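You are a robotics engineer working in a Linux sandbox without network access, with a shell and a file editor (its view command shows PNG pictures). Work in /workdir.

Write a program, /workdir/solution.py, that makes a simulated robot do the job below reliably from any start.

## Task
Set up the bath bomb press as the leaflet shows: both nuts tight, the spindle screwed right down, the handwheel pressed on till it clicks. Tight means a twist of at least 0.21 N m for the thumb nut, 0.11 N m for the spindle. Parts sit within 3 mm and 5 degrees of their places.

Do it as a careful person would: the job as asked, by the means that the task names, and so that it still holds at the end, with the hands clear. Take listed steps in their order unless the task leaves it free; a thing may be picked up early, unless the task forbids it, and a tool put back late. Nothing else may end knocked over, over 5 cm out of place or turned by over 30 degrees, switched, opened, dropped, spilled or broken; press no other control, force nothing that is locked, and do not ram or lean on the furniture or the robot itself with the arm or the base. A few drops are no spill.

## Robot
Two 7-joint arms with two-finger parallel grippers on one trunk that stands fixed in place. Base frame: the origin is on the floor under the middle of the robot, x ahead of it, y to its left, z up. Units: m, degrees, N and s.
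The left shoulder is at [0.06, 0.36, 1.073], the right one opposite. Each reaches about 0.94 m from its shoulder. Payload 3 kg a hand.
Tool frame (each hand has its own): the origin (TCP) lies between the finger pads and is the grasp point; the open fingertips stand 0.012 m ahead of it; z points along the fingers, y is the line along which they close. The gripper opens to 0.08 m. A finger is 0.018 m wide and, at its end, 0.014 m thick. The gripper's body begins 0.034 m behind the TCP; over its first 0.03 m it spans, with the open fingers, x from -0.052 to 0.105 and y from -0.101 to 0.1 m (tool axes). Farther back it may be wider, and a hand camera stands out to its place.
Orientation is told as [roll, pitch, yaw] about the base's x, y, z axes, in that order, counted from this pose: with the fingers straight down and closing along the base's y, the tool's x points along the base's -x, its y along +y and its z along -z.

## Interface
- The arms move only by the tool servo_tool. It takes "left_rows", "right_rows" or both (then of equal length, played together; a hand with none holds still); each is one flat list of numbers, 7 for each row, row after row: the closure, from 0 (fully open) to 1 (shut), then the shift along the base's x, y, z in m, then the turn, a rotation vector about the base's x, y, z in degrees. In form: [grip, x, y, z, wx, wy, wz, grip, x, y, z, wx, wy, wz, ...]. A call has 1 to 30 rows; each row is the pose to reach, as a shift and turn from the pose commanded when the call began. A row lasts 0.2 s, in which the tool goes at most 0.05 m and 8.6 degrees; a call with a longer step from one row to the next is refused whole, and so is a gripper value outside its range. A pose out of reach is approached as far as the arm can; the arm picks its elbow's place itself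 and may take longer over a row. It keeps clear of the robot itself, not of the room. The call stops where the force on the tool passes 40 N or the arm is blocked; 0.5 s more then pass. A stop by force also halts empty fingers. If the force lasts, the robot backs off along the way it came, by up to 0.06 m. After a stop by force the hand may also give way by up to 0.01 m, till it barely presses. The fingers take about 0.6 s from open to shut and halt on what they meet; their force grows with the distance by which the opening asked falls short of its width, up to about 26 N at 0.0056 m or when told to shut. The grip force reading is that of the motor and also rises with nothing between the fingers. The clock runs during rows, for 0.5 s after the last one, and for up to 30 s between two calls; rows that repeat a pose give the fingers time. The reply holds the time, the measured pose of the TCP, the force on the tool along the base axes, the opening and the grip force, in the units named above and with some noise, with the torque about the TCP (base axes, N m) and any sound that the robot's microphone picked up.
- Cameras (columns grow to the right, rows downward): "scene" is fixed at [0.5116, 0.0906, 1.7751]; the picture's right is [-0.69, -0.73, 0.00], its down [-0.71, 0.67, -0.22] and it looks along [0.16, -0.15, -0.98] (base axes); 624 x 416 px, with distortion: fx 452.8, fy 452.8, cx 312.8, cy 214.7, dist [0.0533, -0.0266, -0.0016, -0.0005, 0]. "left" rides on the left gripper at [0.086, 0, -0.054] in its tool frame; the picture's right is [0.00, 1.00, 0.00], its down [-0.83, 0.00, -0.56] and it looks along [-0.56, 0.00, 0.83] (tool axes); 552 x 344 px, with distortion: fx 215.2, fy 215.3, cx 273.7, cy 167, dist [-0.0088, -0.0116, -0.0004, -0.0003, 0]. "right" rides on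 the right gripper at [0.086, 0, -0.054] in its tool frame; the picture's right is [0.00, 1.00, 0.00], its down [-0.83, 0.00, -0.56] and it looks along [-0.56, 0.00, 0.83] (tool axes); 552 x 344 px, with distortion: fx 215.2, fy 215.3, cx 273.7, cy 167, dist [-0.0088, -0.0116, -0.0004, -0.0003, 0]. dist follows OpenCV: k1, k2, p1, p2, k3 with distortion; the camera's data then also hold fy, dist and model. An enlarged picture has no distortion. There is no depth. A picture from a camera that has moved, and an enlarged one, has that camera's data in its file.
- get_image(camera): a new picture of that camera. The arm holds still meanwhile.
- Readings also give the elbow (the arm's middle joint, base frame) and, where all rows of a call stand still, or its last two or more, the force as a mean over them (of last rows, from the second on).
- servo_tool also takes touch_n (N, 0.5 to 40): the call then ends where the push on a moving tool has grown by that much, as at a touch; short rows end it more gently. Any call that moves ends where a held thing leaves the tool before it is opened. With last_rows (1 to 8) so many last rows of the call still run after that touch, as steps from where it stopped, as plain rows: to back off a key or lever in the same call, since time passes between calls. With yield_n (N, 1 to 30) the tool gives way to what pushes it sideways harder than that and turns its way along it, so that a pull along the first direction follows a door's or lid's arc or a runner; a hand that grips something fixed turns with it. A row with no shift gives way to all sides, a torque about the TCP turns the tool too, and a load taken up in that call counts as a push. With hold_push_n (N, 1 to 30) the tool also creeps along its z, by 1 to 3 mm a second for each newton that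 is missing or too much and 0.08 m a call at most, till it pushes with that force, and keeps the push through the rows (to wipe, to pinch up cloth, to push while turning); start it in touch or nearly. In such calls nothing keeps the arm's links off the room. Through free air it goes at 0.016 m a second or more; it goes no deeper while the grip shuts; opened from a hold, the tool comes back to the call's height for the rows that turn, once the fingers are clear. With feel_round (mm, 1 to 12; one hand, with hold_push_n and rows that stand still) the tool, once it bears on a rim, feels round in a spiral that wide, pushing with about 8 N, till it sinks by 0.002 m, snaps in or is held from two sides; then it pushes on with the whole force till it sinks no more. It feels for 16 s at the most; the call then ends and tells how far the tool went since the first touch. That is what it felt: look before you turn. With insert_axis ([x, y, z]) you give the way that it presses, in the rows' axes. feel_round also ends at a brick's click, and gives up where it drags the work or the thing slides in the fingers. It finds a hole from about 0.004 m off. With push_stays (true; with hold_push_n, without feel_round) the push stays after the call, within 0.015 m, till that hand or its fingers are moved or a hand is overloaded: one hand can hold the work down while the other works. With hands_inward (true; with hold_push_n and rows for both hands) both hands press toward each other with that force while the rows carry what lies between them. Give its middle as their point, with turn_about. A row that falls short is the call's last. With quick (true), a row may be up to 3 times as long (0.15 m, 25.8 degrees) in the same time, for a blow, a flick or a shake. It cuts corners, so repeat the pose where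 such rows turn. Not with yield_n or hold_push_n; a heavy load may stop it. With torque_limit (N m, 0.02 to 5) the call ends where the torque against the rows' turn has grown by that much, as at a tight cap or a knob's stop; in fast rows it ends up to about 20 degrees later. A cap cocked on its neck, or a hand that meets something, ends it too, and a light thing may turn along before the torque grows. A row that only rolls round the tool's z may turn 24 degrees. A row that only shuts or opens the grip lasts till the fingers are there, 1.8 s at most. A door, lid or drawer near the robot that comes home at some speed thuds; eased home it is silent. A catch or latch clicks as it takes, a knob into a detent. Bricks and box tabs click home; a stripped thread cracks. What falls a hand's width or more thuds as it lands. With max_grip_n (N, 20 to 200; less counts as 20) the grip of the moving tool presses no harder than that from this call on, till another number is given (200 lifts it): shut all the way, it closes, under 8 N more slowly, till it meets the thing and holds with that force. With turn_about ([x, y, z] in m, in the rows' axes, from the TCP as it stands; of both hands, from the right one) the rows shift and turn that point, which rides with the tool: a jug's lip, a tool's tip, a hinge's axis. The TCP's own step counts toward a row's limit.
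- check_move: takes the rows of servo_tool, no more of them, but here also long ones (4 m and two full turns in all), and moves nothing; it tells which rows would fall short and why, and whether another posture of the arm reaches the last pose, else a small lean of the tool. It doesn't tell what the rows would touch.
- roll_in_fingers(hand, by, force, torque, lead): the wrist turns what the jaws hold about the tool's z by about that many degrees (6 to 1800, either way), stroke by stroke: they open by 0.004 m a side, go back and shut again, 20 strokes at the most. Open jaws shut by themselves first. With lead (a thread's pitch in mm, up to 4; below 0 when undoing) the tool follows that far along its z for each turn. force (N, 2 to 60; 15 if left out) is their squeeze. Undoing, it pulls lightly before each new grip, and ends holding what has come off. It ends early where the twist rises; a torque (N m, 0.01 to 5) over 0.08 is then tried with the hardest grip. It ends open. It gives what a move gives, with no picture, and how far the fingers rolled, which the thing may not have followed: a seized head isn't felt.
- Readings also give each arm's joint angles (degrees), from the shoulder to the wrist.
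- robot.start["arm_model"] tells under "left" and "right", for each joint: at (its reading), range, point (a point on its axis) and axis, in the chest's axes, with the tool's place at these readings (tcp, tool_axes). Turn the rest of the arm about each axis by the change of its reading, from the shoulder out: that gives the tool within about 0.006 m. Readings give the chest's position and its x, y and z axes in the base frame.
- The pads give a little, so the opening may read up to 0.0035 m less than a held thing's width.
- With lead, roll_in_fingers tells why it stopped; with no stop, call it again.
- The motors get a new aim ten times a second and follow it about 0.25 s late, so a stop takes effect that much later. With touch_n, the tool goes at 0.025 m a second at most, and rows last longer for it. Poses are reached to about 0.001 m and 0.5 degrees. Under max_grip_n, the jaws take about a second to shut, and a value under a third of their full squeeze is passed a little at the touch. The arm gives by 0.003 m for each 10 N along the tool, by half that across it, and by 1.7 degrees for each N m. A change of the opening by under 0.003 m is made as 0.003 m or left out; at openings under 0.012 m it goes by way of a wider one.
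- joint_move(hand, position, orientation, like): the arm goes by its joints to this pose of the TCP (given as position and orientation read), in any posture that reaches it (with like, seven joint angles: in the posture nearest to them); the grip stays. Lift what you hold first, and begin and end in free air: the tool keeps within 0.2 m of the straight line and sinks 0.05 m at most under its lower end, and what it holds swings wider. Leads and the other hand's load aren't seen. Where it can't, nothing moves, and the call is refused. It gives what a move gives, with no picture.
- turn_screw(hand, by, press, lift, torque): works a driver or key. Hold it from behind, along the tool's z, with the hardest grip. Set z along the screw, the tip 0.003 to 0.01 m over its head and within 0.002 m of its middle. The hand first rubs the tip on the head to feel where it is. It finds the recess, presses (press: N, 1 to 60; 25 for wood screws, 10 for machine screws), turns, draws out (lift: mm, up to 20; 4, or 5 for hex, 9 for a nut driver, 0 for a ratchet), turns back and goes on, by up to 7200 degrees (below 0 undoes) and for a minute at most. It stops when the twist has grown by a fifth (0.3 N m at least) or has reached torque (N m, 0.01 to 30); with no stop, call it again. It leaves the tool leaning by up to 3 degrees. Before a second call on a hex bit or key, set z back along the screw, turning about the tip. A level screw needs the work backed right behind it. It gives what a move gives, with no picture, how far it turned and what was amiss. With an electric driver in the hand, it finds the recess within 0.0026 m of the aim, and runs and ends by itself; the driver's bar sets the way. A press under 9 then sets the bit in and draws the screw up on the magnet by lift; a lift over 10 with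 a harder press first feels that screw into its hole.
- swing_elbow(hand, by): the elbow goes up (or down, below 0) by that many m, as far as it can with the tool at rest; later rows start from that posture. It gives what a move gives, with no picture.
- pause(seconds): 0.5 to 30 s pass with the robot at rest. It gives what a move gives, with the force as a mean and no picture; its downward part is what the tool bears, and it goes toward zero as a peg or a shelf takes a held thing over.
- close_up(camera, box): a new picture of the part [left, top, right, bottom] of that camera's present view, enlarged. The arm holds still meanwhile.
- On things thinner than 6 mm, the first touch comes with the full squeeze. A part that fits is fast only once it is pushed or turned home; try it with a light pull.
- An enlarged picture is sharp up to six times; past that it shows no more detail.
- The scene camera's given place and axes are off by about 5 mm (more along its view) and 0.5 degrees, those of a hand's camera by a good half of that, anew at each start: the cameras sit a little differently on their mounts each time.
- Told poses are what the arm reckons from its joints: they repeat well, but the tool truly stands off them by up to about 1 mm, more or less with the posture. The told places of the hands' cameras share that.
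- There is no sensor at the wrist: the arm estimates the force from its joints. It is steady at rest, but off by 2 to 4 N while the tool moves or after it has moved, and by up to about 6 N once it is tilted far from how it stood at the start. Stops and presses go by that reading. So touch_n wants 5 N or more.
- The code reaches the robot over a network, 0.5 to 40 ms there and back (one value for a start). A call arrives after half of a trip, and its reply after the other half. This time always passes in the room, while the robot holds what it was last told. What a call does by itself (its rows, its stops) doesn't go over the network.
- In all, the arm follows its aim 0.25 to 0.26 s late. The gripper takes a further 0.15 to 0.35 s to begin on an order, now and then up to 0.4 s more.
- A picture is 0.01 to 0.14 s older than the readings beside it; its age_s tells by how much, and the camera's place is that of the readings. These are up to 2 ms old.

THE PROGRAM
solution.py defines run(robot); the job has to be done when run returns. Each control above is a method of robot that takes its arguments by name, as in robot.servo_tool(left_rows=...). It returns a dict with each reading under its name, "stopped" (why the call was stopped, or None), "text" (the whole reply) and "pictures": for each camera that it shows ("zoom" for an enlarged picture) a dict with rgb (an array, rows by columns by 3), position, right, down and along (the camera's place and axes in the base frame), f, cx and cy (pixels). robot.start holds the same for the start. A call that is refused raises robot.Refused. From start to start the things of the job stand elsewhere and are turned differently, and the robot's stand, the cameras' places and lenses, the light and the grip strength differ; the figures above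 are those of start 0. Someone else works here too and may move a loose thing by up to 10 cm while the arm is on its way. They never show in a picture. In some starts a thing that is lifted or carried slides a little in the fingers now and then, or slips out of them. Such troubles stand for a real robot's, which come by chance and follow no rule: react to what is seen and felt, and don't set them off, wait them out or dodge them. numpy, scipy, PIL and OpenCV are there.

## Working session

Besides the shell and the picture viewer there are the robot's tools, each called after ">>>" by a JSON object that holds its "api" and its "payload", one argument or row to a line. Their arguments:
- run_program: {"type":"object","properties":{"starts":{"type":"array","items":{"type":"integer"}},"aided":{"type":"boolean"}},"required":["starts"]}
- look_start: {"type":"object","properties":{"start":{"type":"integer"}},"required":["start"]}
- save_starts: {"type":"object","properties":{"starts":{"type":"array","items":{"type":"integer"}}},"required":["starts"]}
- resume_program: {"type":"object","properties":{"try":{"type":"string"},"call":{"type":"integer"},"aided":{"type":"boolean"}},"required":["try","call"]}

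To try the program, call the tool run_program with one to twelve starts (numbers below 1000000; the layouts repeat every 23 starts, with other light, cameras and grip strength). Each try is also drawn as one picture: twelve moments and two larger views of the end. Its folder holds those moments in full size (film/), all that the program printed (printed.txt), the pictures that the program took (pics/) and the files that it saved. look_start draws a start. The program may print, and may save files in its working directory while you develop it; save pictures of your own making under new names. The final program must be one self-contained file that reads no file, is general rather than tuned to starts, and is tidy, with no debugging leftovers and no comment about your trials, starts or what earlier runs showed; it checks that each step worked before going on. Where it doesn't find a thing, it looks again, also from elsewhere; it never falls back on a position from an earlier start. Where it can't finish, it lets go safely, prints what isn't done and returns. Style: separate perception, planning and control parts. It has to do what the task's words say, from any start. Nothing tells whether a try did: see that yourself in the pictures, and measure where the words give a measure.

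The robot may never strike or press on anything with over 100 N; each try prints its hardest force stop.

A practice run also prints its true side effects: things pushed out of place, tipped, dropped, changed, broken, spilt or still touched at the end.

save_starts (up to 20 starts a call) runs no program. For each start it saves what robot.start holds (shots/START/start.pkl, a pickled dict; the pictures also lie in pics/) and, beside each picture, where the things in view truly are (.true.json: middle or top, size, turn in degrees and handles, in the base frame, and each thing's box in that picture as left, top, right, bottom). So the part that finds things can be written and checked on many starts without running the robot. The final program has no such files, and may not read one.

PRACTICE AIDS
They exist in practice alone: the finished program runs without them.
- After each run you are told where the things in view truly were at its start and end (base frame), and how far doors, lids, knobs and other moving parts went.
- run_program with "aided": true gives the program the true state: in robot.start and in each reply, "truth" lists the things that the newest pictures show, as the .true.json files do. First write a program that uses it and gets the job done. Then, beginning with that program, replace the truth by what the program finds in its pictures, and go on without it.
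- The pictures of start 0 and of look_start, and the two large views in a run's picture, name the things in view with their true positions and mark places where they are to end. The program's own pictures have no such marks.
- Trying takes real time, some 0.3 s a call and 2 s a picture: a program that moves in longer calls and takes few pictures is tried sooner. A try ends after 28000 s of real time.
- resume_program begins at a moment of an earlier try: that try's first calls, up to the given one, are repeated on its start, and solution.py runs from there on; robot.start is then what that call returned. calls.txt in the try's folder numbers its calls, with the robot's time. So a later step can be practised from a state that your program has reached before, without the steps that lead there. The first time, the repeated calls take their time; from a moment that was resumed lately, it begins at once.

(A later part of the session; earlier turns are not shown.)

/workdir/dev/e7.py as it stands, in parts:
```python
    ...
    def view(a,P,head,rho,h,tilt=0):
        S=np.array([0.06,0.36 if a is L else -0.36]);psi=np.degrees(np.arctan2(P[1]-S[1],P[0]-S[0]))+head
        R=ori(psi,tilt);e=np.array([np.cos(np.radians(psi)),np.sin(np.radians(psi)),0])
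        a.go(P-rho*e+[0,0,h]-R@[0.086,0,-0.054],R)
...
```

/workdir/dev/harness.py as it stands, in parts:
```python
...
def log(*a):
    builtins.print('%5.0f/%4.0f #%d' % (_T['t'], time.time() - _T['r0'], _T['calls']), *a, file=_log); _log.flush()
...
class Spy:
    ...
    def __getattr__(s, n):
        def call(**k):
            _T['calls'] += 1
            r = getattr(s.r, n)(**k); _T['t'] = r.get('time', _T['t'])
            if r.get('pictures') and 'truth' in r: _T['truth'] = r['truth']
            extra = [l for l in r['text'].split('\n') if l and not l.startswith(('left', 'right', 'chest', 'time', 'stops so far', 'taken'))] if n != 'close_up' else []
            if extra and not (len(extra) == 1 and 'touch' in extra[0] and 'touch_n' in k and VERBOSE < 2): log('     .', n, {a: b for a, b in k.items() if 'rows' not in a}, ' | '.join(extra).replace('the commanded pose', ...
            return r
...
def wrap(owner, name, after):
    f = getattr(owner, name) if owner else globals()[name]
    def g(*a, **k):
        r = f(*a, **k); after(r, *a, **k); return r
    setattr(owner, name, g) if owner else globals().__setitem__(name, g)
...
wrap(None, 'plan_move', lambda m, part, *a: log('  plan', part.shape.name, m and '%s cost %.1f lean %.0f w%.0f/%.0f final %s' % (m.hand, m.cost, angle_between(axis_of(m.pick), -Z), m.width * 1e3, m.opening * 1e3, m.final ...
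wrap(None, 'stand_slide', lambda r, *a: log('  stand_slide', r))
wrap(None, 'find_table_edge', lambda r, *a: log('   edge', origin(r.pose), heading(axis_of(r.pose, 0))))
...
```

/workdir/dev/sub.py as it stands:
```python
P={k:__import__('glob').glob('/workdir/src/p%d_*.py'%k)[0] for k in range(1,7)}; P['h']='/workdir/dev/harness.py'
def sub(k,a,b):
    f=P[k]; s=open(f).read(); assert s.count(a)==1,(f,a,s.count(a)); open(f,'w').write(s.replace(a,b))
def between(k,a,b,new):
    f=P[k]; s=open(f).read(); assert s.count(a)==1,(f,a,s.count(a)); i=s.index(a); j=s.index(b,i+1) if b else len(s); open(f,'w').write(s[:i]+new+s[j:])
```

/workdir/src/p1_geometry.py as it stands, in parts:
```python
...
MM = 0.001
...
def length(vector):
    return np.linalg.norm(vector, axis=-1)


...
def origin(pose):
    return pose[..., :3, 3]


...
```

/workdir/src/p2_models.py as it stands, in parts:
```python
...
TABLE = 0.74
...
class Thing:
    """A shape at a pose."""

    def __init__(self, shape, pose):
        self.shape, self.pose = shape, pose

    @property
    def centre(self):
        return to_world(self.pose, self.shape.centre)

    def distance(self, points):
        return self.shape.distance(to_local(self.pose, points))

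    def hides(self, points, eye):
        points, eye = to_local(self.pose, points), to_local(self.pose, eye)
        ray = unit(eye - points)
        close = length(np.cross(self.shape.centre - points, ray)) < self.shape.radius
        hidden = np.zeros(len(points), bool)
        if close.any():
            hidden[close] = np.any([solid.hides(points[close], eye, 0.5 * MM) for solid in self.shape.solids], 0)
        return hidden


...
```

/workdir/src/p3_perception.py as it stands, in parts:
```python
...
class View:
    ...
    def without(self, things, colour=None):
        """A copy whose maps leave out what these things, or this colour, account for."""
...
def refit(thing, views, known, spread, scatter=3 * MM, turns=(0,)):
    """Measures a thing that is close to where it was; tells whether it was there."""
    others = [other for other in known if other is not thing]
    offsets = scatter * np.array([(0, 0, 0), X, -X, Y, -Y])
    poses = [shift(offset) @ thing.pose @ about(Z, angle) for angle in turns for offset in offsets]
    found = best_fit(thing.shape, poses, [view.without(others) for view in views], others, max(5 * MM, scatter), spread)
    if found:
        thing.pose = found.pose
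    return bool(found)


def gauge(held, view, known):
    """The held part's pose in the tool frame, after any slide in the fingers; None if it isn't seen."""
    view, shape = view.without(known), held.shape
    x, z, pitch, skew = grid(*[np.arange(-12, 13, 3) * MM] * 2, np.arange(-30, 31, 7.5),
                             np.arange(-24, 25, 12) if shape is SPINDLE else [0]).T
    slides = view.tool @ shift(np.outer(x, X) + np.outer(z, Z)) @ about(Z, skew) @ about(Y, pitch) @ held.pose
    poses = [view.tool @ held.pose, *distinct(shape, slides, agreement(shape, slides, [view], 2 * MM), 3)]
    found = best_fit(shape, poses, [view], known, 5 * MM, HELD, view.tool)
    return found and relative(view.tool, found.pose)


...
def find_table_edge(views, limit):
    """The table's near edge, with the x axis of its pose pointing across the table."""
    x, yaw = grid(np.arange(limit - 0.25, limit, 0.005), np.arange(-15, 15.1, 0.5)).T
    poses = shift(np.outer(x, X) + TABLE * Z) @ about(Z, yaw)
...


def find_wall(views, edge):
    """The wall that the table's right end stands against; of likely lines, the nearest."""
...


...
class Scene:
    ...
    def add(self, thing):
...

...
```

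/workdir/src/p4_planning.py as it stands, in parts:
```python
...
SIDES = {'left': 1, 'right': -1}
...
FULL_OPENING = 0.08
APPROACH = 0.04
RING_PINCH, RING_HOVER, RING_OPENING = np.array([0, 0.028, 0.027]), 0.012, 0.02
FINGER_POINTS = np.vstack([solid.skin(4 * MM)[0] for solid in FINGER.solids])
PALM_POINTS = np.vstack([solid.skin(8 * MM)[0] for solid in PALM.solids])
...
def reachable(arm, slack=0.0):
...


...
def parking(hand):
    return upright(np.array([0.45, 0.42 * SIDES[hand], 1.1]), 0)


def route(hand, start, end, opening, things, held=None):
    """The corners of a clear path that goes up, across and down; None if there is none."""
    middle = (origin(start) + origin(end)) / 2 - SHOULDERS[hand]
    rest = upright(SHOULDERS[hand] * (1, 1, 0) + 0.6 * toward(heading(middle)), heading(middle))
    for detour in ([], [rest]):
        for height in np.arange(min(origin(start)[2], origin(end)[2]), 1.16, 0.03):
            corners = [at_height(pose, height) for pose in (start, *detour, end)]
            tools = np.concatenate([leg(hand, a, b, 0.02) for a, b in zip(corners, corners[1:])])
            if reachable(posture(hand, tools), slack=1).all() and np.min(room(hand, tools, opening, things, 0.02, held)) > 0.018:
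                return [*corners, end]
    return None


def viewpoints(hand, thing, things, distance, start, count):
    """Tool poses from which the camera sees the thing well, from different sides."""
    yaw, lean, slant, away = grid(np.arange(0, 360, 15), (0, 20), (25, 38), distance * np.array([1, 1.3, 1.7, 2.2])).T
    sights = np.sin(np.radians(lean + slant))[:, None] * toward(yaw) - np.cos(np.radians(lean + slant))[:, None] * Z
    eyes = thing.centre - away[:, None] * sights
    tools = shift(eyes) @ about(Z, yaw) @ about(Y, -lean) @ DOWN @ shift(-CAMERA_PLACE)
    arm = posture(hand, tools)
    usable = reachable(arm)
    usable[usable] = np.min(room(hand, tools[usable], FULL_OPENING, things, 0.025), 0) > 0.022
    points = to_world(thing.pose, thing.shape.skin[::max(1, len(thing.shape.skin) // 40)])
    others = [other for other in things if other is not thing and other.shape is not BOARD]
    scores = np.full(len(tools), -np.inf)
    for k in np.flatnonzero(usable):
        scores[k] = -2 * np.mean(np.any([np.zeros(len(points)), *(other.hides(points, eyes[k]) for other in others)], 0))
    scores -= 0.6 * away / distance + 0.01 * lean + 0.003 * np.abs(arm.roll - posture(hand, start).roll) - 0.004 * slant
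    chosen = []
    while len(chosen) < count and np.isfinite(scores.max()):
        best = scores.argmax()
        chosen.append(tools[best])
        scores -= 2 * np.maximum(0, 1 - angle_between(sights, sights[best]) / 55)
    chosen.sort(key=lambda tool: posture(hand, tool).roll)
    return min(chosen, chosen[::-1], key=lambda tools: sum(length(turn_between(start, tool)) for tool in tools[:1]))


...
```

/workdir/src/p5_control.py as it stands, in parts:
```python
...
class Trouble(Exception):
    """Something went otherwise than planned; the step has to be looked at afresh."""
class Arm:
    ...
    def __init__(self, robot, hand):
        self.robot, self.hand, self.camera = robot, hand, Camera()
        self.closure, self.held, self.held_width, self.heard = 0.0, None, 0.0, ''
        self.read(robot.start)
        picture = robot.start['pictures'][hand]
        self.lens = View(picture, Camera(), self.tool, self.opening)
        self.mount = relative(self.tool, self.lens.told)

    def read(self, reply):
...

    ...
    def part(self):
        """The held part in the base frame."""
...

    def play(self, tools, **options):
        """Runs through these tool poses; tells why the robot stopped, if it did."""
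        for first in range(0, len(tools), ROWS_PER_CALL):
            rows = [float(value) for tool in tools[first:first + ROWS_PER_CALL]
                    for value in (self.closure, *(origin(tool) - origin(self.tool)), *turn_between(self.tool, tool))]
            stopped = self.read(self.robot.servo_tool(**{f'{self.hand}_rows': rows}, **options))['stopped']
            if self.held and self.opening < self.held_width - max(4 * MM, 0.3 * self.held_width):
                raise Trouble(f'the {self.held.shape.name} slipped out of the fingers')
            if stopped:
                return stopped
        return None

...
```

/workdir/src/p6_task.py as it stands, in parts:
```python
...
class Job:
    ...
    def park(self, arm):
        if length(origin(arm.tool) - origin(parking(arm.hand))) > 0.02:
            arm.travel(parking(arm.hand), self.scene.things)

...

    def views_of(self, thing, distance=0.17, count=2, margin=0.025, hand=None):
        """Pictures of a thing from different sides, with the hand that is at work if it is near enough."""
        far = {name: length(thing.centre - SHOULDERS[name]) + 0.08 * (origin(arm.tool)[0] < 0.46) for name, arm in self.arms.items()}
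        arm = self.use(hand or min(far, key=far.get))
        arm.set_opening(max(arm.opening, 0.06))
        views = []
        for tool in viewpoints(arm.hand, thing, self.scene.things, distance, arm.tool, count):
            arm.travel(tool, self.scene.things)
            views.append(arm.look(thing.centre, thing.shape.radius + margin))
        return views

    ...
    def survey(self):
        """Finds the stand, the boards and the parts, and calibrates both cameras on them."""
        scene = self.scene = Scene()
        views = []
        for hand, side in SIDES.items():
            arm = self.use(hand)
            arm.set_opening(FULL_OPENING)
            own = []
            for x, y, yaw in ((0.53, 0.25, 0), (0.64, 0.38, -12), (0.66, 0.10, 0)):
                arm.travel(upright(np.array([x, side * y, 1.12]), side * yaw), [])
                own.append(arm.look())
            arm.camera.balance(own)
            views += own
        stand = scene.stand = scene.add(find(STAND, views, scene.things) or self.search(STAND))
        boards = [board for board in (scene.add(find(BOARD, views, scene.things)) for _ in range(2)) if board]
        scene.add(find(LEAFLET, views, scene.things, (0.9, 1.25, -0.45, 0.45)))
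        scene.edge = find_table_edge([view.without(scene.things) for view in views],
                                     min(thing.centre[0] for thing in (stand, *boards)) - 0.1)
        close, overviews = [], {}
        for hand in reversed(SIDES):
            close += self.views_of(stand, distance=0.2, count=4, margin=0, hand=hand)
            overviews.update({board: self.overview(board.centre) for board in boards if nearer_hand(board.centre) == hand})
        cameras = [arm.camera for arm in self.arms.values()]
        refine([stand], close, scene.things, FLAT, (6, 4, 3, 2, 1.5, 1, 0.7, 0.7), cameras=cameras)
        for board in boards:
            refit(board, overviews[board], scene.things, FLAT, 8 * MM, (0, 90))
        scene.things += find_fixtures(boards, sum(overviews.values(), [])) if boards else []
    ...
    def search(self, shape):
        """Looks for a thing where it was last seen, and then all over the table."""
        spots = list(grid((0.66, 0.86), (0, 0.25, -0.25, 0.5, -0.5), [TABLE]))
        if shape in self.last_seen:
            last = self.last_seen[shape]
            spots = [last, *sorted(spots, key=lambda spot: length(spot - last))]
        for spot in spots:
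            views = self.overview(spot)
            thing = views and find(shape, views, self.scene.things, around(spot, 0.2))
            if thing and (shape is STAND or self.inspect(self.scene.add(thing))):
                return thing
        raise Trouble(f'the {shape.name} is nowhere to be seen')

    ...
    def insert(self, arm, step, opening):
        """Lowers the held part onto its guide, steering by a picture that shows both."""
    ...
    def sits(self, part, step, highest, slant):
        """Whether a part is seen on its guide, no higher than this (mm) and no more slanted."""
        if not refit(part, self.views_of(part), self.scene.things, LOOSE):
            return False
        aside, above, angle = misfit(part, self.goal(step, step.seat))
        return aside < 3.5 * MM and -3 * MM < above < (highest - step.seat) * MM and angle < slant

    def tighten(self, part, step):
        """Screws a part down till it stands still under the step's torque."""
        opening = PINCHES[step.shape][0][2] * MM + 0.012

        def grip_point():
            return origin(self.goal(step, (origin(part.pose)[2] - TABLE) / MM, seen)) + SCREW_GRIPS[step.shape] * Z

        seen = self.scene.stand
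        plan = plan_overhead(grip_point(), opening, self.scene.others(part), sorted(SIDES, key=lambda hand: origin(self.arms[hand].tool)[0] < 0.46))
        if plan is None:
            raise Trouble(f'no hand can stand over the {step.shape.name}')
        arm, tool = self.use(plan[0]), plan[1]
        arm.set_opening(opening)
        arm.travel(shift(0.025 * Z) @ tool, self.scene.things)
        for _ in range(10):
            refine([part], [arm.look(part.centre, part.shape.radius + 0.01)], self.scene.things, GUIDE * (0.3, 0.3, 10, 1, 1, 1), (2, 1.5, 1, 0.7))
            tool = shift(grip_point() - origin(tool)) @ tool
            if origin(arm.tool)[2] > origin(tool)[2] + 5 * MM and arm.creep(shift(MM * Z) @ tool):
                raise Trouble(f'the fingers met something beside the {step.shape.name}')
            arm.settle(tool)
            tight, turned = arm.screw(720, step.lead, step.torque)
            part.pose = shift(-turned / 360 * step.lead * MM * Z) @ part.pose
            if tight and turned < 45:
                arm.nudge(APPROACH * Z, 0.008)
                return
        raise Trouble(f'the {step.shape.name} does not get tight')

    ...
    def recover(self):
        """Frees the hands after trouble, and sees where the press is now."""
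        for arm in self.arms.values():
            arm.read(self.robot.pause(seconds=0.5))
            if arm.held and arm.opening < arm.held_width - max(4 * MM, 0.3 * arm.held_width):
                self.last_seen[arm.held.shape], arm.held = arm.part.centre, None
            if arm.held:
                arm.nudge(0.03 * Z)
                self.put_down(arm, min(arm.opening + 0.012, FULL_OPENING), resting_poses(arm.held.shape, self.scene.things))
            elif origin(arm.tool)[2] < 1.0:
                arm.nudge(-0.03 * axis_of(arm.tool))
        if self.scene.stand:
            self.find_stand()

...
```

```bash
cd /workdir && python - <<'E'
import sys; sys.path.insert(0,'dev')
from sub import *
sub(3,"poses, [view.without(others) for view in views], others, max(5 * MM, scatter), spread)","poses, views, others, max(5 * MM, scatter), spread)")
sub(3,"view, shape = view.without(known), held.shape","view, shape = view.without([]), held.shape")
sub(4,"APPROACH = 0.04\n","APPROACH = 0.04\nOVER_PARTS = TABLE + 0.11\n")
sub(4,"np.array([0.45, 0.42 * SIDES[hand], 1.1])","np.array([0.40, 0.38 * SIDES[hand], 1.12])")
sub(4,'''    for detour in ([], [rest]):
        for height in np.arange(min(origin(start)[2], origin(end)[2]), 1.16, 0.03):
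''','''    lowest = min(origin(start)[2], origin(end)[2])
    if held is None and length((origin(end) - origin(start))[:2]) > 0.03:
        lowest = max(lowest, OVER_PARTS)
    for detour in ([], [rest]):
        for height in np.arange(lowest, 1.16, 0.03):
''')
sub(4,"    usable = reachable(arm)\n","    usable = reachable(arm) & (origin(tools)[:, 2] > OVER_PARTS - 5 * MM)\n")
sub(5,'''            if self.held and self.opening < self.held_width - max(4 * MM, 0.3 * self.held_width):
                raise Trouble(f'the {self.held.shape.name} slipped out of the fingers')
''','''            if self.held and ('left the tool' in (stopped or '') or self.empty):
                self.dropped, self.held = self.part, None
                raise Trouble(f'the {self.dropped.shape.name} slipped out of the fingers')
''')
sub(5,"        self.closure, self.held, self.held_width, self.heard = 0.0, None, 0.0, ''\n","        self.closure, self.held_width, self.heard = 0.0, 0.0, ''\n        self.held = self.dropped = None\n")
sub(5,'''    def play(self, tools''','''    @property
    def empty(self):
        return self.opening < self.held_width - max(4 * MM, 0.3 * self.held_width)

    @property
    def parked(self):
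        return length(origin(self.tool) - origin(parking(self.hand))) < 0.02

    def play(self, tools''')
sub(6,"        if length(origin(arm.tool) - origin(parking(arm.hand))) > 0.02:\n","        if not arm.parked:\n")
sub(6,"0.08 * (origin(arm.tool)[0] < 0.46)","0.08 * arm.parked")
s=open(P[6]).read().replace("sorted(SIDES, key=lambda hand: origin(self.arms[hand].tool)[0] < 0.46)","self.hands()"); open(P[6],'w').write(s)
sub(6,'''    def views_of(''','''    def hands(self):
        """Both hands, the one at work first."""
        return sorted(SIDES, key=lambda hand: self.arms[hand].parked)

    def views_of(''')
sub(6,"(0.64, 0.38, -12)","(0.64, 0.35, -12)")
sub(6,'''        scene.edge = find_table_edge([view.without(scene.things) for view in views],
                                     min(thing.centre[0] for thing in (stand, *boards)) - 0.1)
''','''        bare = [view.without(scene.things) for view in views]
        scene.edge = find_table_edge(bare, min(thing.centre[0] for thing in (stand, *boards)) - 0.1)
        scene.add(find_wall(bare, scene.edge))
''')
sub(6,"(0, 0.25, -0.25, 0.5, -0.5), [TABLE]))","(0, 0.22, -0.22, 0.44, -0.44), [TABLE]))")
sub(6,"return aside < 3.5 * MM and","return aside < 5 * MM and")
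sub(6,'''            arm.read(self.robot.pause(seconds=0.5))
            if arm.held and arm.opening < arm.held_width - max(4 * MM, 0.3 * arm.held_width):
                self.last_seen[arm.held.shape], arm.held = arm.part.centre, None
''','''            arm.read(self.robot.pause(seconds=1))
            if arm.held and arm.empty:
                arm.dropped, arm.held = arm.part, None
            if arm.dropped:
                self.last_seen[arm.dropped.shape], arm.dropped = arm.dropped.centre, None
''')
sub('h',"            extra = [","            if 'right_elbow' in r and r['right_elbow'][1] < _T.get('ey', -0.44): _T['ey'] = r['right_elbow'][1] - .01; log('  ELBOW', r['right_elbow'], r['right_position'])\n            extra = [")
sub('h',"wrap(None, 'stand_slide'","wrap(None, 'find_wall', lambda r, *a: log('   wall', origin(r.pose)))\nwrap(None, 'stand_slide'")
E
./build ATTEMPTS=2
```

```text
(no output)
```

>>> {"api": "run_program", "payload": {
  "starts": [0,2],
  "aided": true
}}

```text
start 0: the program ran to its end; ended at 1213 s after 493 calls; force stops 0; side effects: none; picture: runs/024_start0/film.png
truly, at the start (base frame, m): press stand middle [0.711, -0.065, 0.822], turned -177.0 degrees; pink mold cup middle [0.589, 0.139, 0.756], turned -39.0 degrees; mold sleeve middle [0.761, 0.291, 0.779], turned -10.0 degrees; purple plunger middle [0.795, 0.118, 0.787], turned 138.0 degrees; crossbar middle [0.758, -0.325, 0.768], turned -90.0 degrees; thumb nut middle [0.675, -0.245, 0.757], turned 42.0 degrees; thumb nut middle [0.705, -0.322, 0.757], turned -19.0 degrees; spindle middle [0.869, -0.299, 0.764], turned 73.0 degrees; black handwheel middle [0.826, -0.43, 0.763], turned -16.0 degrees; parts board middle [0.733, 0.211,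 0.745], turned -85.0 degrees; parts board middle [0.758, -0.325, 0.765], turned -90.0 degrees
truly, at the end (base frame, m): press stand middle [0.7, -0.072, 0.822], turned -177.0 degrees; pink mold cup middle [0.699, -0.072, 0.77], turned -61.0 degrees; mold sleeve middle [0.699, -0.071, 0.789], turned -25.0 degrees; purple plunger middle [0.699, -0.072, 0.823], turned 137.0 degrees; crossbar middle [0.7, -0.072, 0.883], turned -177.0 degrees; thumb nut middle [0.771, -0.069, 0.894], turned 60.0 degrees; thumb nut middle [0.628, -0.076, 0.894], turned -9.0 degrees; spindle middle [0.7, -0.072, 0.892], turned -39.0 degrees; black handwheel middle [0.7, -0.072, 0.926], turned 19.0 degrees
Trouble: the press is not where it was.
Trouble: the right arm fell short of its aim.
The press is set up.

start 2: the program ran to its end; ended at 1779 s after 455 calls; force stops 1, the hardest at 40 N; side effects: none; picture: runs/024_start2/film.png
truly, at the start (base frame, m): press stand middle [0.692, 0.008, 0.822], turned 58.0 degrees; pink mold cup middle [0.609, 0.188, 0.761], turned -110.0 degrees; mold sleeve middle [0.748, 0.439, 0.775], turned 63.0 degrees; purple plunger middle [0.809, 0.227, 0.787], turned -83.0 degrees; crossbar middle [0.747, -0.278, 0.768], turned -96.0 degrees; thumb nut middle [0.793, -0.271, 0.757], turned -12.0 degrees; thumb nut middle [0.675, -0.287, 0.757], turned 144.0 degrees; spindle middle [0.877, -0.26, 0.755], turned 87.0 degrees; black handwheel middle [0.814, -0.398, 0.763], turned -25.0 degrees; parts board middle [0.74, 0.303, 0.745], turned -83.0 degrees; parts board middle [0.747, -0.278, 0.765], turned -96.0 degrees
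truly, at the end (base frame, m): press stand middle [0.648, -0.006, 0.822], turned 44.0 degrees; pink mold cup middle [0.647, -0.006, 0.77], turned -113.0 degrees; mold sleeve middle [0.648, -0.007, 0.789], turned 45.0 degrees; purple plunger middle [0.648, -0.007, 0.823], turned -136.0 degrees; crossbar middle [0.647, -0.007, 0.883], turned -136.0 degrees; thumb nut middle [0.7, 0.043, 0.894], turned -55.0 degrees; thumb nut middle [0.596, -0.056, 0.894], turned 154.0 degrees; spindle middle [0.877, -0.26, 0.755], turned 89.0 degrees; black handwheel middle [0.814, -0.398, 0.763], turned -25.0 degrees
Trouble: the left arm fell short of its aim.
Trouble: the thumb nut does not get tight.
Trouble: the thumb nut does not get tight.
Not done: second thumb nut tight, spindle screwed down, handwheel pressed on.
```

```bash
cd /workdir && ./last 190 2 | sed -n '/DONE 0/,$p' | grep -v "refine in pick" | sed 's/stopped in row [0-9]* ([a-z]* hand): //'
```

```text
  131/ 102 #79 DONE 0
  146/ 113 #87    find  cup [0.5895 0.1397 0.7558] t0 ERR [ 0.5  0.7 -0.2] t0 e0.84 c0.68 n341 o19
  146/ 114 #87   plan cup right cost 0.2 lean 0 w51/61 final True
  167/ 127 #97     take p [0.59   0.1396 0.7683] lean 0.7 open 0.0491 bottom 0.2
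  169/ 130 #99    gauge cup [0.5892 0.1394 0.8062] t1 ERR [1.2 0.4 0.2] t0 e0.77 c0.92 n168 slid [ 0.1 -0.1  0.1] [ 0.2  1.1 -0. ] o21
  176/ 139 #102     creep touched False p [ 0.7007 -0.0735  0.8039] lean 1.4 open 0.0491 bottom 35.7 short [-0.5 -0.2 -0.7]
  176/ 139 #103    gauge cup [ 0.7008 -0.0733  0.7912] t2 ERR [ 0.8 -0.3  0.2] t2 e0.80 c0.84 n166 slid [-0.1 -0.3  0. ] [-0.4 -1.6  0. ] o22
  176/ 139 #103    refine in insert stand [ 0.7006 -0.0725  0.8224] t0 ERR [ 1.6 -0.5  0.4] t0 by [0.6 0.9 0.1] e0.85 c0.60 n138 o23 
  180/ 144 #107      . servo_tool {'touch_n': 8} force changed by as much as was asked; cp now lies on the row's line, as far along as the tool got
  180/ 144 #107     creep touched True p [ 0.7012 -0.0721  0.7826] lean 0.4 open 0.0491 bottom 14.4 short [-0.5 -0.2 -3.4]
  190/ 151 #114    refit True cup [ 0.6994 -0.0733  0.7693] t0 ERR [ 0.4 -1.3 -0.7] t0 e0.88 c0.87 n301 o24
  190/ 151 #114   sits True [ 0.5871 -0.1662  0.21  ]
  190/ 151 #114 DONE 1
  204/ 161 #121    find  sleeve [0.7618 0.2906 0.7798] t0 ERR [ 0.8 -0.4  0.8] t0 e0.81 c1.00 n396 o25
  204/ 161 #121   plan sleeve left cost 0.1 lean 0 w59/69 final True
  217/ 169 #128     take p [0.7613 0.291  0.7967] lean 0.5 open 0.0588 bottom 10.9
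  218/ 172 #130    gauge sleeve [0.7612 0.2909 0.8288] t0 ERR [ 0.2 -0.1 -0.2] t0 e0.79 c1.00 n198 slid [-0.3 -0.   0.7] [-0.1  0.7  0. ] o27
  223/ 177 #133    gauge sleeve [ 0.6993 -0.0737  0.8284] t0 ERR [ 0.3 -0.7 -0.6] t0 e0.85 c1.00 n198 slid [ 0.4 -0.1  0.3] [ 0.   0.1 -0. ] o28
  223/ 177 #133    refine in insert cup [ 0.6991 -0.0719  0.7693] t0 ERR [ 0.1  0.1 -0.7] t0 by [-0.2  1.4 -0. ] e0.73 c0.59 n63 o29 
  228/ 182 #137     creep touched False p [ 0.6993 -0.072   0.8067] lean 0.7 open 0.0588 bottom 19.9 short [-0.2  0.3 -2.9]
  238/ 189 #144    refit True sleeve [ 0.6989 -0.0704  0.7889] t1 ERR [-0.1  1.6 -0.1] t0 e0.84 c1.00 n399 o30
  238/ 189 #144   sits True [3.6435 0.4212 0.9346]
  238/ 189 #144 DONE 2
  245/ 195 #149    find  plunger [0.7946 0.1186 0.7869] t0 ERR [-0.4  0.6 -0.1] t0 e0.67 c0.99 n341 o31
  245/ 195 #149   plan plunger left cost 0.1 lean 8 w22/32 final True
  255/ 202 #155     take p [0.7948 0.118  0.8108] lean 7.4 open 0.0218 bottom 10.8
  256/ 204 #157    gauge plunger [0.796 0.118 0.837] t0 ERR [ 1. -1. -0.] t0 e0.73 c1.00 n165 slid [-1.4  0.   0.9] [-0.4  0.3  0. ] o33
  261/ 209 #160     creep touched False p [ 0.6979 -0.0696  0.8929] lean 7.6 open 0.0218 bottom 92.1 short [-0.1  0.  -0.1]
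  261/ 210 #161    gauge plunger [ 0.6987 -0.0702  0.8685] t0 ERR [ 0.7 -0.2  0.5] t0 e0.70 c1.00 n165 slid [ 0.1 -0.3 -0.1] [ 0.1  0.2 -0. ] o34
  261/ 210 #161    refine in insert sleeve [ 0.6989 -0.0712  0.7889] t1 ERR [-0.1  0.8 -0.1] t0 by [ 0.1 -0.9  0. ] e0.69 c1.00 n130 o35 
  266/ 215 #164      . servo_tool {'touch_n': 8} force changed by as much as was asked; cp now lies on the row's line, as far along as the tool got
  266/ 215 #164     creep touched True p [ 0.6982 -0.0706  0.8472] lean 8.0 open 0.0218 bottom 46.5 short [-0.2  0.4 -3.5]
  278/ 224 #173    refit True plunger [ 0.6983 -0.0714  0.8223] t1 ERR [ 0.3 -0.4 -0.7] t0 e0.71 c1.00 n261 o36
  278/ 224 #173   sits True [2.0485 0.0891 0.96  ]
  278/ 224 #173 DONE 3
  297/ 234 #180   ELBOW [0.335, -0.4439, 1.2289] [0.7622, -0.344, 0.8484]
  298/ 236 #182    find  crossbar [ 0.7577 -0.3262  0.7682] t1 ERR [-0.3 -1.2  0.2] t0 e0.87 c0.60 n416 o37
  298/ 236 #182   plan crossbar right cost 0.9 lean 1 w30/40 final True
  306/ 243 #187     take p [ 0.7579 -0.3255  0.774 ] lean 0.4 open 0.0299 bottom 20.0
  308/ 246 #189    gauge crossbar [ 0.7577 -0.3261  0.818 ] t1 ERR [-0.3 -1.1  0. ] t0 e0.82 c0.52 n170 slid [-0.6 -0.2 -0.2] [ 0.   0.4 -0. ] o39
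  313/ 255 #193    gauge crossbar [ 0.7003 -0.0731  0.9288] t1 ERR [ 1.3 -1.1 -0.2] t1 e0.86 c0.76 n170 slid [-0.7  0.   0.6] [ 0.1 -0.4  0. ] o40
  313/ 255 #193    refine in insert stand [ 0.7001 -0.0734  0.8223] t0 ERR [ 1.1 -1.4  0.3] t0 by [ 0.1 -0.   0. ] e0.76 c0.91 n28 o41 
  318/ 262 #197     creep touched False p [ 0.7001 -0.073   0.8893] lean 0.2 open 0.0299 bottom 134.8 short [-0.6 -0.4 -2.8]
  331/ 272 #205    refit True crossbar [ 0.6996 -0.073   0.8838] t1 ERR [ 0.6 -1.   0.8] t0 e0.78 c0.74 n357 o42
  331/ 272 #205   sits True [0.3531 0.6444 1.2838]
  331/ 272 #205 DONE 4
  339/ 278 #210    find  thumb nut [ 0.6747 -0.2468  0.7579] t2 ERR [-0.3 -1.8  0.9] t0 e0.84 c1.00 n161 o43
  339/ 279 #210   plan thumb nut right cost 0.2 lean 2 w29/39 final True
  349/ 286 #216     take p [ 0.6747 -0.2468  0.767 ] lean 2.1 open 0.0274 bottom 10.5
  351/ 289 #218    gauge thumb nut [ 0.6753 -0.2463  0.8072] t1 ERR [ 1.3 -1.3 -0.8] t1 e0.88 c0.99 n71 slid [-1.5  0.   0.6] [-0.1 -1.  -0. ] o45
  356/ 297 #222    gauge thumb nut [ 0.7719 -0.07    0.9276] t1 ERR [ 0.9 -0.  -0.4] t1 e0.86 c1.00 n70 slid [ 0.1 -0.1 -0.2] [-0.1 -0.7 -0. ] o46
  356/ 297 #222    refine in insert stand [ 0.6997 -0.073   0.8223] t0 ERR [ 0.7 -1.   0.3] t0 by [-0.2  0.4  0. ] e0.70 c0.00 n30 o47 
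  356/ 297 #222 PRINT Trouble: the press is not where it was.
  367/ 312 #229      . servo_tool {'touch_n': 7} force changed by as much as was asked; cp now lies on the row's line, as far along as the tool got
  367/ 312 #229     creep touched True p [ 0.6882 -0.2558  0.767 ] lean 1.5 open 0.0274 bottom 10.1 short [ -1.1  -0.1 -37. ]
  379/ 321 #237    refit True stand [ 0.7002 -0.0736  0.8222] t0 ERR [ 1.2 -1.6  0.2] t0 e0.75 c0.71 n548 o48
  386/ 327 #242    find  thumb nut [ 0.6882 -0.2557  0.7582] t2 ERR [-0.8 -1.7  1.2] t0 e0.85 c1.00 n161 o49
  386/ 327 #242   plan thumb nut right cost 0.2 lean 2 w29/39 final True
  397/ 334 #249     take p [ 0.6884 -0.2555  0.7676] lean 2.0 open 0.0274 bottom 11.0
  398/ 337 #251    gauge thumb nut [ 0.6895 -0.2552  0.807 ] t2 ERR [ 0.5 -1.2  0. ] t0 e0.88 c1.00 n70 slid [-0.8  0.1  1. ] [ 0.  -0.5 -0. ] o51
  402/ 343 #254    gauge thumb nut [ 0.7721 -0.0701  0.9266] t1 ERR [ 1.1 -0.1 -0.4] t2 e0.87 c0.98 n71 slid [-0.2  0.1  0.1] [-0.1 -0.6 -0. ] o52
  402/ 343 #254    refine in insert stand [ 0.7012 -0.0721  0.8223] t0 ERR [ 2.2 -0.1  0.3] t0 by [1.  1.5 0. ] e0.84 c1.00 n30 o53 
  407/ 349 #258      . servo_tool {'touch_n': 8} force changed by as much as was asked; cp now lies on the row's line, as far along as the tool got
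  407/ 349 #258     creep touched True p [ 0.7723 -0.0694  0.912 ] lean 1.3 open 0.0274 bottom 154.2 short [ 0.1  0.1 -2.7]
  418/ 357 #266    refit True thumb nut [ 0.7721 -0.0697  0.9014] t2 ERR [ 1.1 -1.7 -0.6] t0 e0.87 c0.92 n162 o54
  418/ 357 #266   sits True [0.5796 6.8749 1.8151]
  426/ 363 #272    refine in tighten thumb nut [ 0.772  -0.0694  0.9018] t2 ERR [ 1.  -1.4 -0.2] t0 by [-0.1  0.2  0.4] e0.86 c0.99 n80 o55 
  482/ 444 #277      . roll_in_fingers {'hand': 'right', 'by': 720, 'force': 15, 'torque': 0.42, 'lead': 1.25} fingers rolled: 720.0 | strokes: 6
  482/ 444 #277     screw (False, 720.0) p [ 0.7714 -0.0697  0.9091] lean 0.6 open 0.0454
  482/ 444 #278    refine in tighten thumb nut [ 0.772  -0.0695  0.8997] t2 ERR [ 1.  -1.5  0.7] t0 by [-0.  -0.1  0.4] e0.86 c1.00 n86 o56 
  537/ 524 #282      . roll_in_fingers {'hand': 'right', 'by': 720, 'force': 15, 'torque': 0.42, 'lead': 1.25} fingers rolled: 720.0 | strokes: 6
  537/ 524 #282     screw (False, 720.0) p [ 0.7713 -0.0697  0.9058] lean 0.9 open 0.0452
  537/ 524 #283    refine in tighten thumb nut [ 0.7719 -0.0696  0.8971] t2 ERR [ 0.9 -1.6  0.1] t0 by [-0.1 -0.  -0.1] e0.87 c1.00 n86 o57 
  591/ 606 #287      . roll_in_fingers {'hand': 'right', 'by': 720, 'force': 15, 'torque': 0.42, 'lead': 1.25} fingers rolled: 720.0 | strokes: 6
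  591/ 606 #287     screw (False, 720.0) p [ 0.7716 -0.0697  0.9029] lean 0.8 open 0.0452
  591/ 607 #288    refine in tighten thumb nut [ 0.7719 -0.0697  0.8949] t2 ERR [-0.1 -1.7  0.9] t0 by [ 0.  -0.1  0.3] e0.86 c0.98 n79 o58 
  607/ 632 #292      . roll_in_fingers {'hand': 'right', 'by': 720, 'force': 15, 'torque': 0.42, 'lead': 1.25} fingers rolled: 21.0 | strokes: 2 | stopped: the twist at the wrist rose to the
  607/ 632 #292     screw (True, 21.0) p [ 0.7715 -0.0696  0.9028] lean 0.1 open 0.0452
  616/ 639 #299    refit True thumb nut [ 0.772  -0.0705  0.8958] t3 ERR [-0.  -2.5  1.8] t0 e0.84 c0.90 n161 o59
  616/ 639 #299   sits True [0.6697 1.3038 2.6185]
  616/ 639 #299 DONE 5
  624/ 645 #304    find  thumb nut [ 0.7043 -0.3227  0.7577] t1 ERR [-0.7 -0.7  0.7] t0 e0.77 c1.00 n162 o60
  624/ 645 #304   plan thumb nut right cost 0.0 lean 1 w29/39 final True
  638/ 654 #311     take p [ 0.7048 -0.3228  0.767 ] lean 0.8 open 0.0294 bottom 10.3
  640/ 656 #313    gauge thumb nut [ 0.7054 -0.3229  0.8075] t1 ERR [ 0.4 -0.9 -0.5] t1 e0.85 c1.00 n86 slid [-0.6  0.   0.3] [-0.1  0.1 -0. ] o62
  644/ 661 #316    gauge thumb nut [ 0.6283 -0.0766  0.9266] t0 ERR [ 1.3 -0.6 -0.4] t1 e0.86 c0.98 n86 slid [-0.3  0.1  0.1] [ 0.1  0.6 -0. ] o63
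  644/ 661 #316    refine in insert stand [ 0.7004 -0.0729  0.8223] t0 ERR [ 0.4 -0.9  0.3] t0 by [0.2 0.6 0. ] e0.71 c1.00 n83 o64 
  648/ 667 #320      . servo_tool {'touch_n': 8} force changed by as much as was asked; cp now lies on the row's line, as far along as the tool got
  648/ 667 #320     creep touched True p [ 0.6282 -0.0771  0.9113] lean 1.0 open 0.0292 bottom 154.3 short [-0.5  0.3 -2.8]
  659/ 675 #328    refit True thumb nut [ 0.6277 -0.0769  0.9013] t1 ERR [-0.3 -0.9 -0.7] t0 e0.82 c0.82 n162 o65
  659/ 675 #328   sits True [0.4968 6.7925 0.6481]
  669/ 681 #334    refine in tighten thumb nut [ 0.628 -0.077  0.903] t1 ERR [-0. -1.  1.] t0 by [ 0.3 -0.   1.7] e0.84 c0.98 n81 o66 
  724/ 767 #339      . roll_in_fingers {'hand': 'right', 'by': 720, 'force': 15, 'torque': 0.42, 'lead': 1.25} fingers rolled: 720.0 | strokes: 6
  724/ 767 #339     screw (False, 720.0) p [ 0.6278 -0.0774  0.9091] lean 0.8 open 0.0425
  724/ 768 #340    refine in tighten thumb nut [ 0.6283 -0.0774  0.8998] t1 ERR [ 0.3 -1.4  0.8] t0 by [ 0.3 -0.4 -0.7] e0.85 c0.90 n85 o67 
  777/ 858 #344      . roll_in_fingers {'hand': 'right', 'by': 720, 'force': 15, 'torque': 0.42, 'lead': 1.25} fingers rolled: 720.0 | strokes: 6
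  777/ 858 #344     screw (False, 720.0) p [ 0.6284 -0.0772  0.9062] lean 0.8 open 0.0425
  777/ 859 #345    refine in tighten thumb nut [ 0.6283 -0.0772  0.8974] t1 ERR [ 0.3 -1.2  0.4] t0 by [0.  0.1 0.1] e0.86 c0.93 n86 o68 
  830/ 952 #349      . roll_in_fingers {'hand': 'right', 'by': 720, 'force': 15, 'torque': 0.42, 'lead': 1.25} fingers rolled: 720.0 | strokes: 6
  830/ 952 #349     screw (False, 720.0) p [ 0.627  -0.0777  0.9037] lean 0.9 open 0.0425
  830/ 953 #350    refine in tighten thumb nut [ 0.6283 -0.0772  0.8949] t1 ERR [ 0.3 -1.2  0.9] t0 by [-0.   0.  -0.1] e0.85 c0.96 n80 o69 
  845/ 978 #354      . roll_in_fingers {'hand': 'right', 'by': 720, 'force': 15, 'torque': 0.42, 'lead': 1.25} fingers rolled: 11.0 | strokes: 2 | stopped: the twist at the wrist rose to the
  845/ 978 #354     screw (True, 11.0) p [ 0.6287 -0.0772  0.9024] lean 0.1 open 0.0432
  855/ 984 #361    refit True thumb nut [ 0.6276 -0.0772  0.8945] t2 ERR [-0.4 -1.2  0.5] t0 e0.87 c0.92 n151 o70
  855/ 984 #361   sits True [0.9093 0.0199 2.0838]
  855/ 984 #361 DONE 6
  865/ 992 #368    find  spindle [ 0.852  -0.295   0.7645] t90 ERR [ 0.  -2.   0.5] t90 e0.69 c1.00 n209 o71
  865/ 993 #368   plan spindle right cost 3.0 lean 45 w28/38 final True
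  880/1004 #376     take p [ 0.8469 -0.3109  0.7694] lean 44.0 open 0.0270 bottom 24.0
  881/1006 #378    gauge spindle [ 0.852  -0.2957  0.8124] t90 ERR [-0.  -1.7 -0.6] t90 e0.77 c1.00 n117 slid [-1.6  0.2  0.5] [ 0.1  0.6 -0.1] o73
  891/1019 #383    gauge spindle [ 0.6998 -0.0729  0.9393] t0 ERR [ 0.8 -1.9  0.3] t0 e0.81 c1.00 n117 slid [-0.1 -0.3  0. ] [-0.   0.2  0. ] o74
  891/1019 #383    refine in insert crossbar [ 0.7    -0.0745  0.8838] t1 ERR [ 0.  -2.5  0.8] t0 by [ 0.1 -1.3 -0. ] e0.70 c0.76 n126 o75 
  896/1026 #387      . servo_tool {'touch_n': 8} force changed by as much as was asked; cp now lies on the row's line, as far along as the tool got
  896/1026 #387     creep touched True p [ 0.6971 -0.0798  0.918 ] lean 46.5 open 0.0270 bottom 130.4 short [-0.4 -0.6 -3.3]
  910/1037 #396    refit True spindle [ 0.7004 -0.0738  0.9029] t1 ERR [ 0.4 -1.8  0.9] t0 e0.83 c1.00 n179 o76
  910/1037 #396   sits True [ 0.5696 10.9129  0.7043]
  920/1044 #402    refine in tighten spindle [ 0.7004 -0.0736  0.903 ] t1 ERR [ 0.4 -1.6  1. ] t0 by [0.  0.2 0.1] e0.83 c1.00 n91 o77 
  975/1129 #407      . roll_in_fingers {'hand': 'right', 'by': 720, 'force': 15, 'torque': 0.28, 'lead': 1.75} fingers rolled: 720.0 | strokes: 6
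  975/1129 #407     screw (False, 720.0) p [ 0.7002 -0.0735  0.9197] lean 0.8 open 0.0425
  975/1130 #408    refine in tighten spindle [ 0.7005 -0.0737  0.8992] t1 ERR [ 0.5 -1.7  0.2] t0 by [ 0.1 -0.  -0.3] e0.85 c1.00 n92 o78 
 1028/1210 #412      . roll_in_fingers {'hand': 'right', 'by': 720, 'force': 15, 'torque': 0.28, 'lead': 1.75} fingers rolled: 720.0 | strokes: 6
 1028/1210 #412     screw (False, 720.0) p [ 0.7002 -0.0739  0.9159] lean 0.0 open 0.0435
 1028/1211 #413    refine in tighten spindle [ 0.7006 -0.0736  0.8957] t1 ERR [ 0.6 -1.6  0.7] t0 by [ 0.1  0.1 -0. ] e0.83 c1.00 n88 o79 
 1080/1294 #416      . roll_in_fingers {'hand': 'right', 'by': 720, 'force': 15, 'torque': 0.28, 'lead': 1.75} fingers rolled: 720.0 | strokes: 6
 1080/1294 #416     screw (False, 720.0) p [ 0.6997 -0.074   0.913 ] lean 0.9 open 0.0435
 1080/1294 #417    refine in tighten spindle [ 0.7006 -0.0736  0.8924] t1 ERR [ 0.6 -1.6  0.4] t0 by [-0.  -0.   0.2] e0.85 c1.00 n86 o80 
 1095/1315 #421      . roll_in_fingers {'hand': 'right', 'by': 720, 'force': 15, 'torque': 0.28, 'lead': 1.75} fingers rolled: 2.0 | strokes: 2 | stopped: the twist at the wrist rose to the 
 1095/1315 #421     screw (True, 2.0) p [ 0.7    -0.0737  0.9112] lean 0.3 open 0.0435
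 1104/1322 #428    refit True spindle [ 0.7003 -0.0737  0.8921] t1 ERR [ 0.3 -1.7  0.1] t0 e0.77 c1.00 n175 o81
 1104/1322 #428   sits True [0.2635 0.1232 0.8436]
 1104/1322 #428 DONE 7
 1113/1329 #433    find  handwheel [ 0.8247 -0.431   0.7646] t1 ERR [-1.3 -1.   1.6] t0 e0.78 c0.99 n127 o82
 1113/1330 #433   plan handwheel right cost 0.1 lean 8 w54/64 final True
 1123/1337 #440     take p [ 0.8242 -0.431   0.7723] lean 8.4 open 0.0530 bottom 11.7
 1125/1340 #442    gauge handwheel [ 0.8246 -0.431   0.8127] t2 ERR [-0.4 -2.  -0.3] t0 e0.84 c1.00 n75 slid [0.2 0.3 1.4] [-0.7 -1.   0.1] o84
 1131/1346 #446    gauge handwheel [ 0.6994 -0.0737  0.9527] t0 ERR [-0.6 -2.7  0.7] t2 e0.85 c1.00 n75 slid [ 0.4  0.  -0.8] [-0.3  0.5  0. ] o85
 1131/1346 #446    refine in insert spindle [ 0.7003 -0.0728  0.8921] t1 ERR [ 0.3 -0.8  0.1] t0 by [-0.   0.9  0. ] e0.77 c1.00 n87 o86 
 1134/1351 #450      . servo_tool {'touch_n': 8} force changed by as much as was asked; cp now lies on the row's line, as far along as the tool got
 1134/1351 #450     creep touched True p [ 0.7003 -0.0729  0.9448] lean 7.3 open 0.0530 bottom 183.4 short [ -0.3   0.6 -12.4]
 1143/1375 #451      . servo_tool {'hold_push_n': 10, 'insert_axis': [0, 0, -1], 'feel_round': 3} the right tool went since the first touch: [-0.0007, -0.0003, -0.0006] | stopped in row 15 (
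 1143/1375 #451     push p [ 0.6991 -0.0735  0.9359] lean 7.7 open 0.0530 bottom 174.5
 1152/1383 #458    refit True handwheel [ 0.6999 -0.0736  0.9266] t2 ERR [-0.1 -1.6 -0.4] t0 e0.79 c0.89 n129 o87
 1152/1383 #458   sits True [0.4272 0.978  2.0366]
 1162/1391 #462      . servo_tool {'touch_n': 9} force changed by as much as was asked; cp now lies on the row's line, as far along as the tool got
 1162/1391 #462     creep touched True p [ 0.7004 -0.0733  0.9518] lean 0.2 open 0.0000 short [-0.4  0.1 -6. ]
 1166/1400 #463     push p [ 0.7006 -0.0732  0.9516] lean 0.1 open 0.0000
 1169/1409 #464      . servo_tool {'hold_push_n': 26, 'insert_axis': [0, 0, -1]} heard: snap
 1169/1409 #464     push p [ 0.7    -0.0732  0.9508] lean 0.1 open 0.0000
 1171/1412 #465 PRINT Trouble: the right arm fell short of its aim.
 1186/1422 #476    refit True stand [ 0.6998 -0.0738  0.8223] t0 ERR [-0.2 -1.8  0.3] t0 e0.75 c0.84 n474 o88
 1193/1427 #481    refit True handwheel [ 0.6999 -0.0731  0.9255] t2 ERR [-0.1 -1.1 -0.5] t0 e0.80 c1.00 n126 o89
 1193/1427 #481   sits True [ 0.838  -0.1641  1.9908]
 1198/1432 #484      . servo_tool {'touch_n': 9} force changed by as much as was asked; cp now lies on the row's line, as far along as the tool got
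 1198/1432 #484     creep touched True p [ 0.7003 -0.0731  0.9508] lean 0.1 open 0.0000 short [ 0.1 -0.1 -6.2]
 1208/1439 #491    refit True handwheel [ 0.7002 -0.0732  0.9261] t2 ERR [ 0.2 -1.2  0.1] t0 e0.82 c1.00 n126 o90
 1208/1439 #491   sits True [0.9996 0.4746 2.1344]
 1208/1439 #491 DONE 8
 1212/1442 #492   ELBOW [-0.0701, -0.4769, 1.3489] [0.4006, -0.3796, 1.1205]
 1213/1442 #493 PRINT The press is set up.
```

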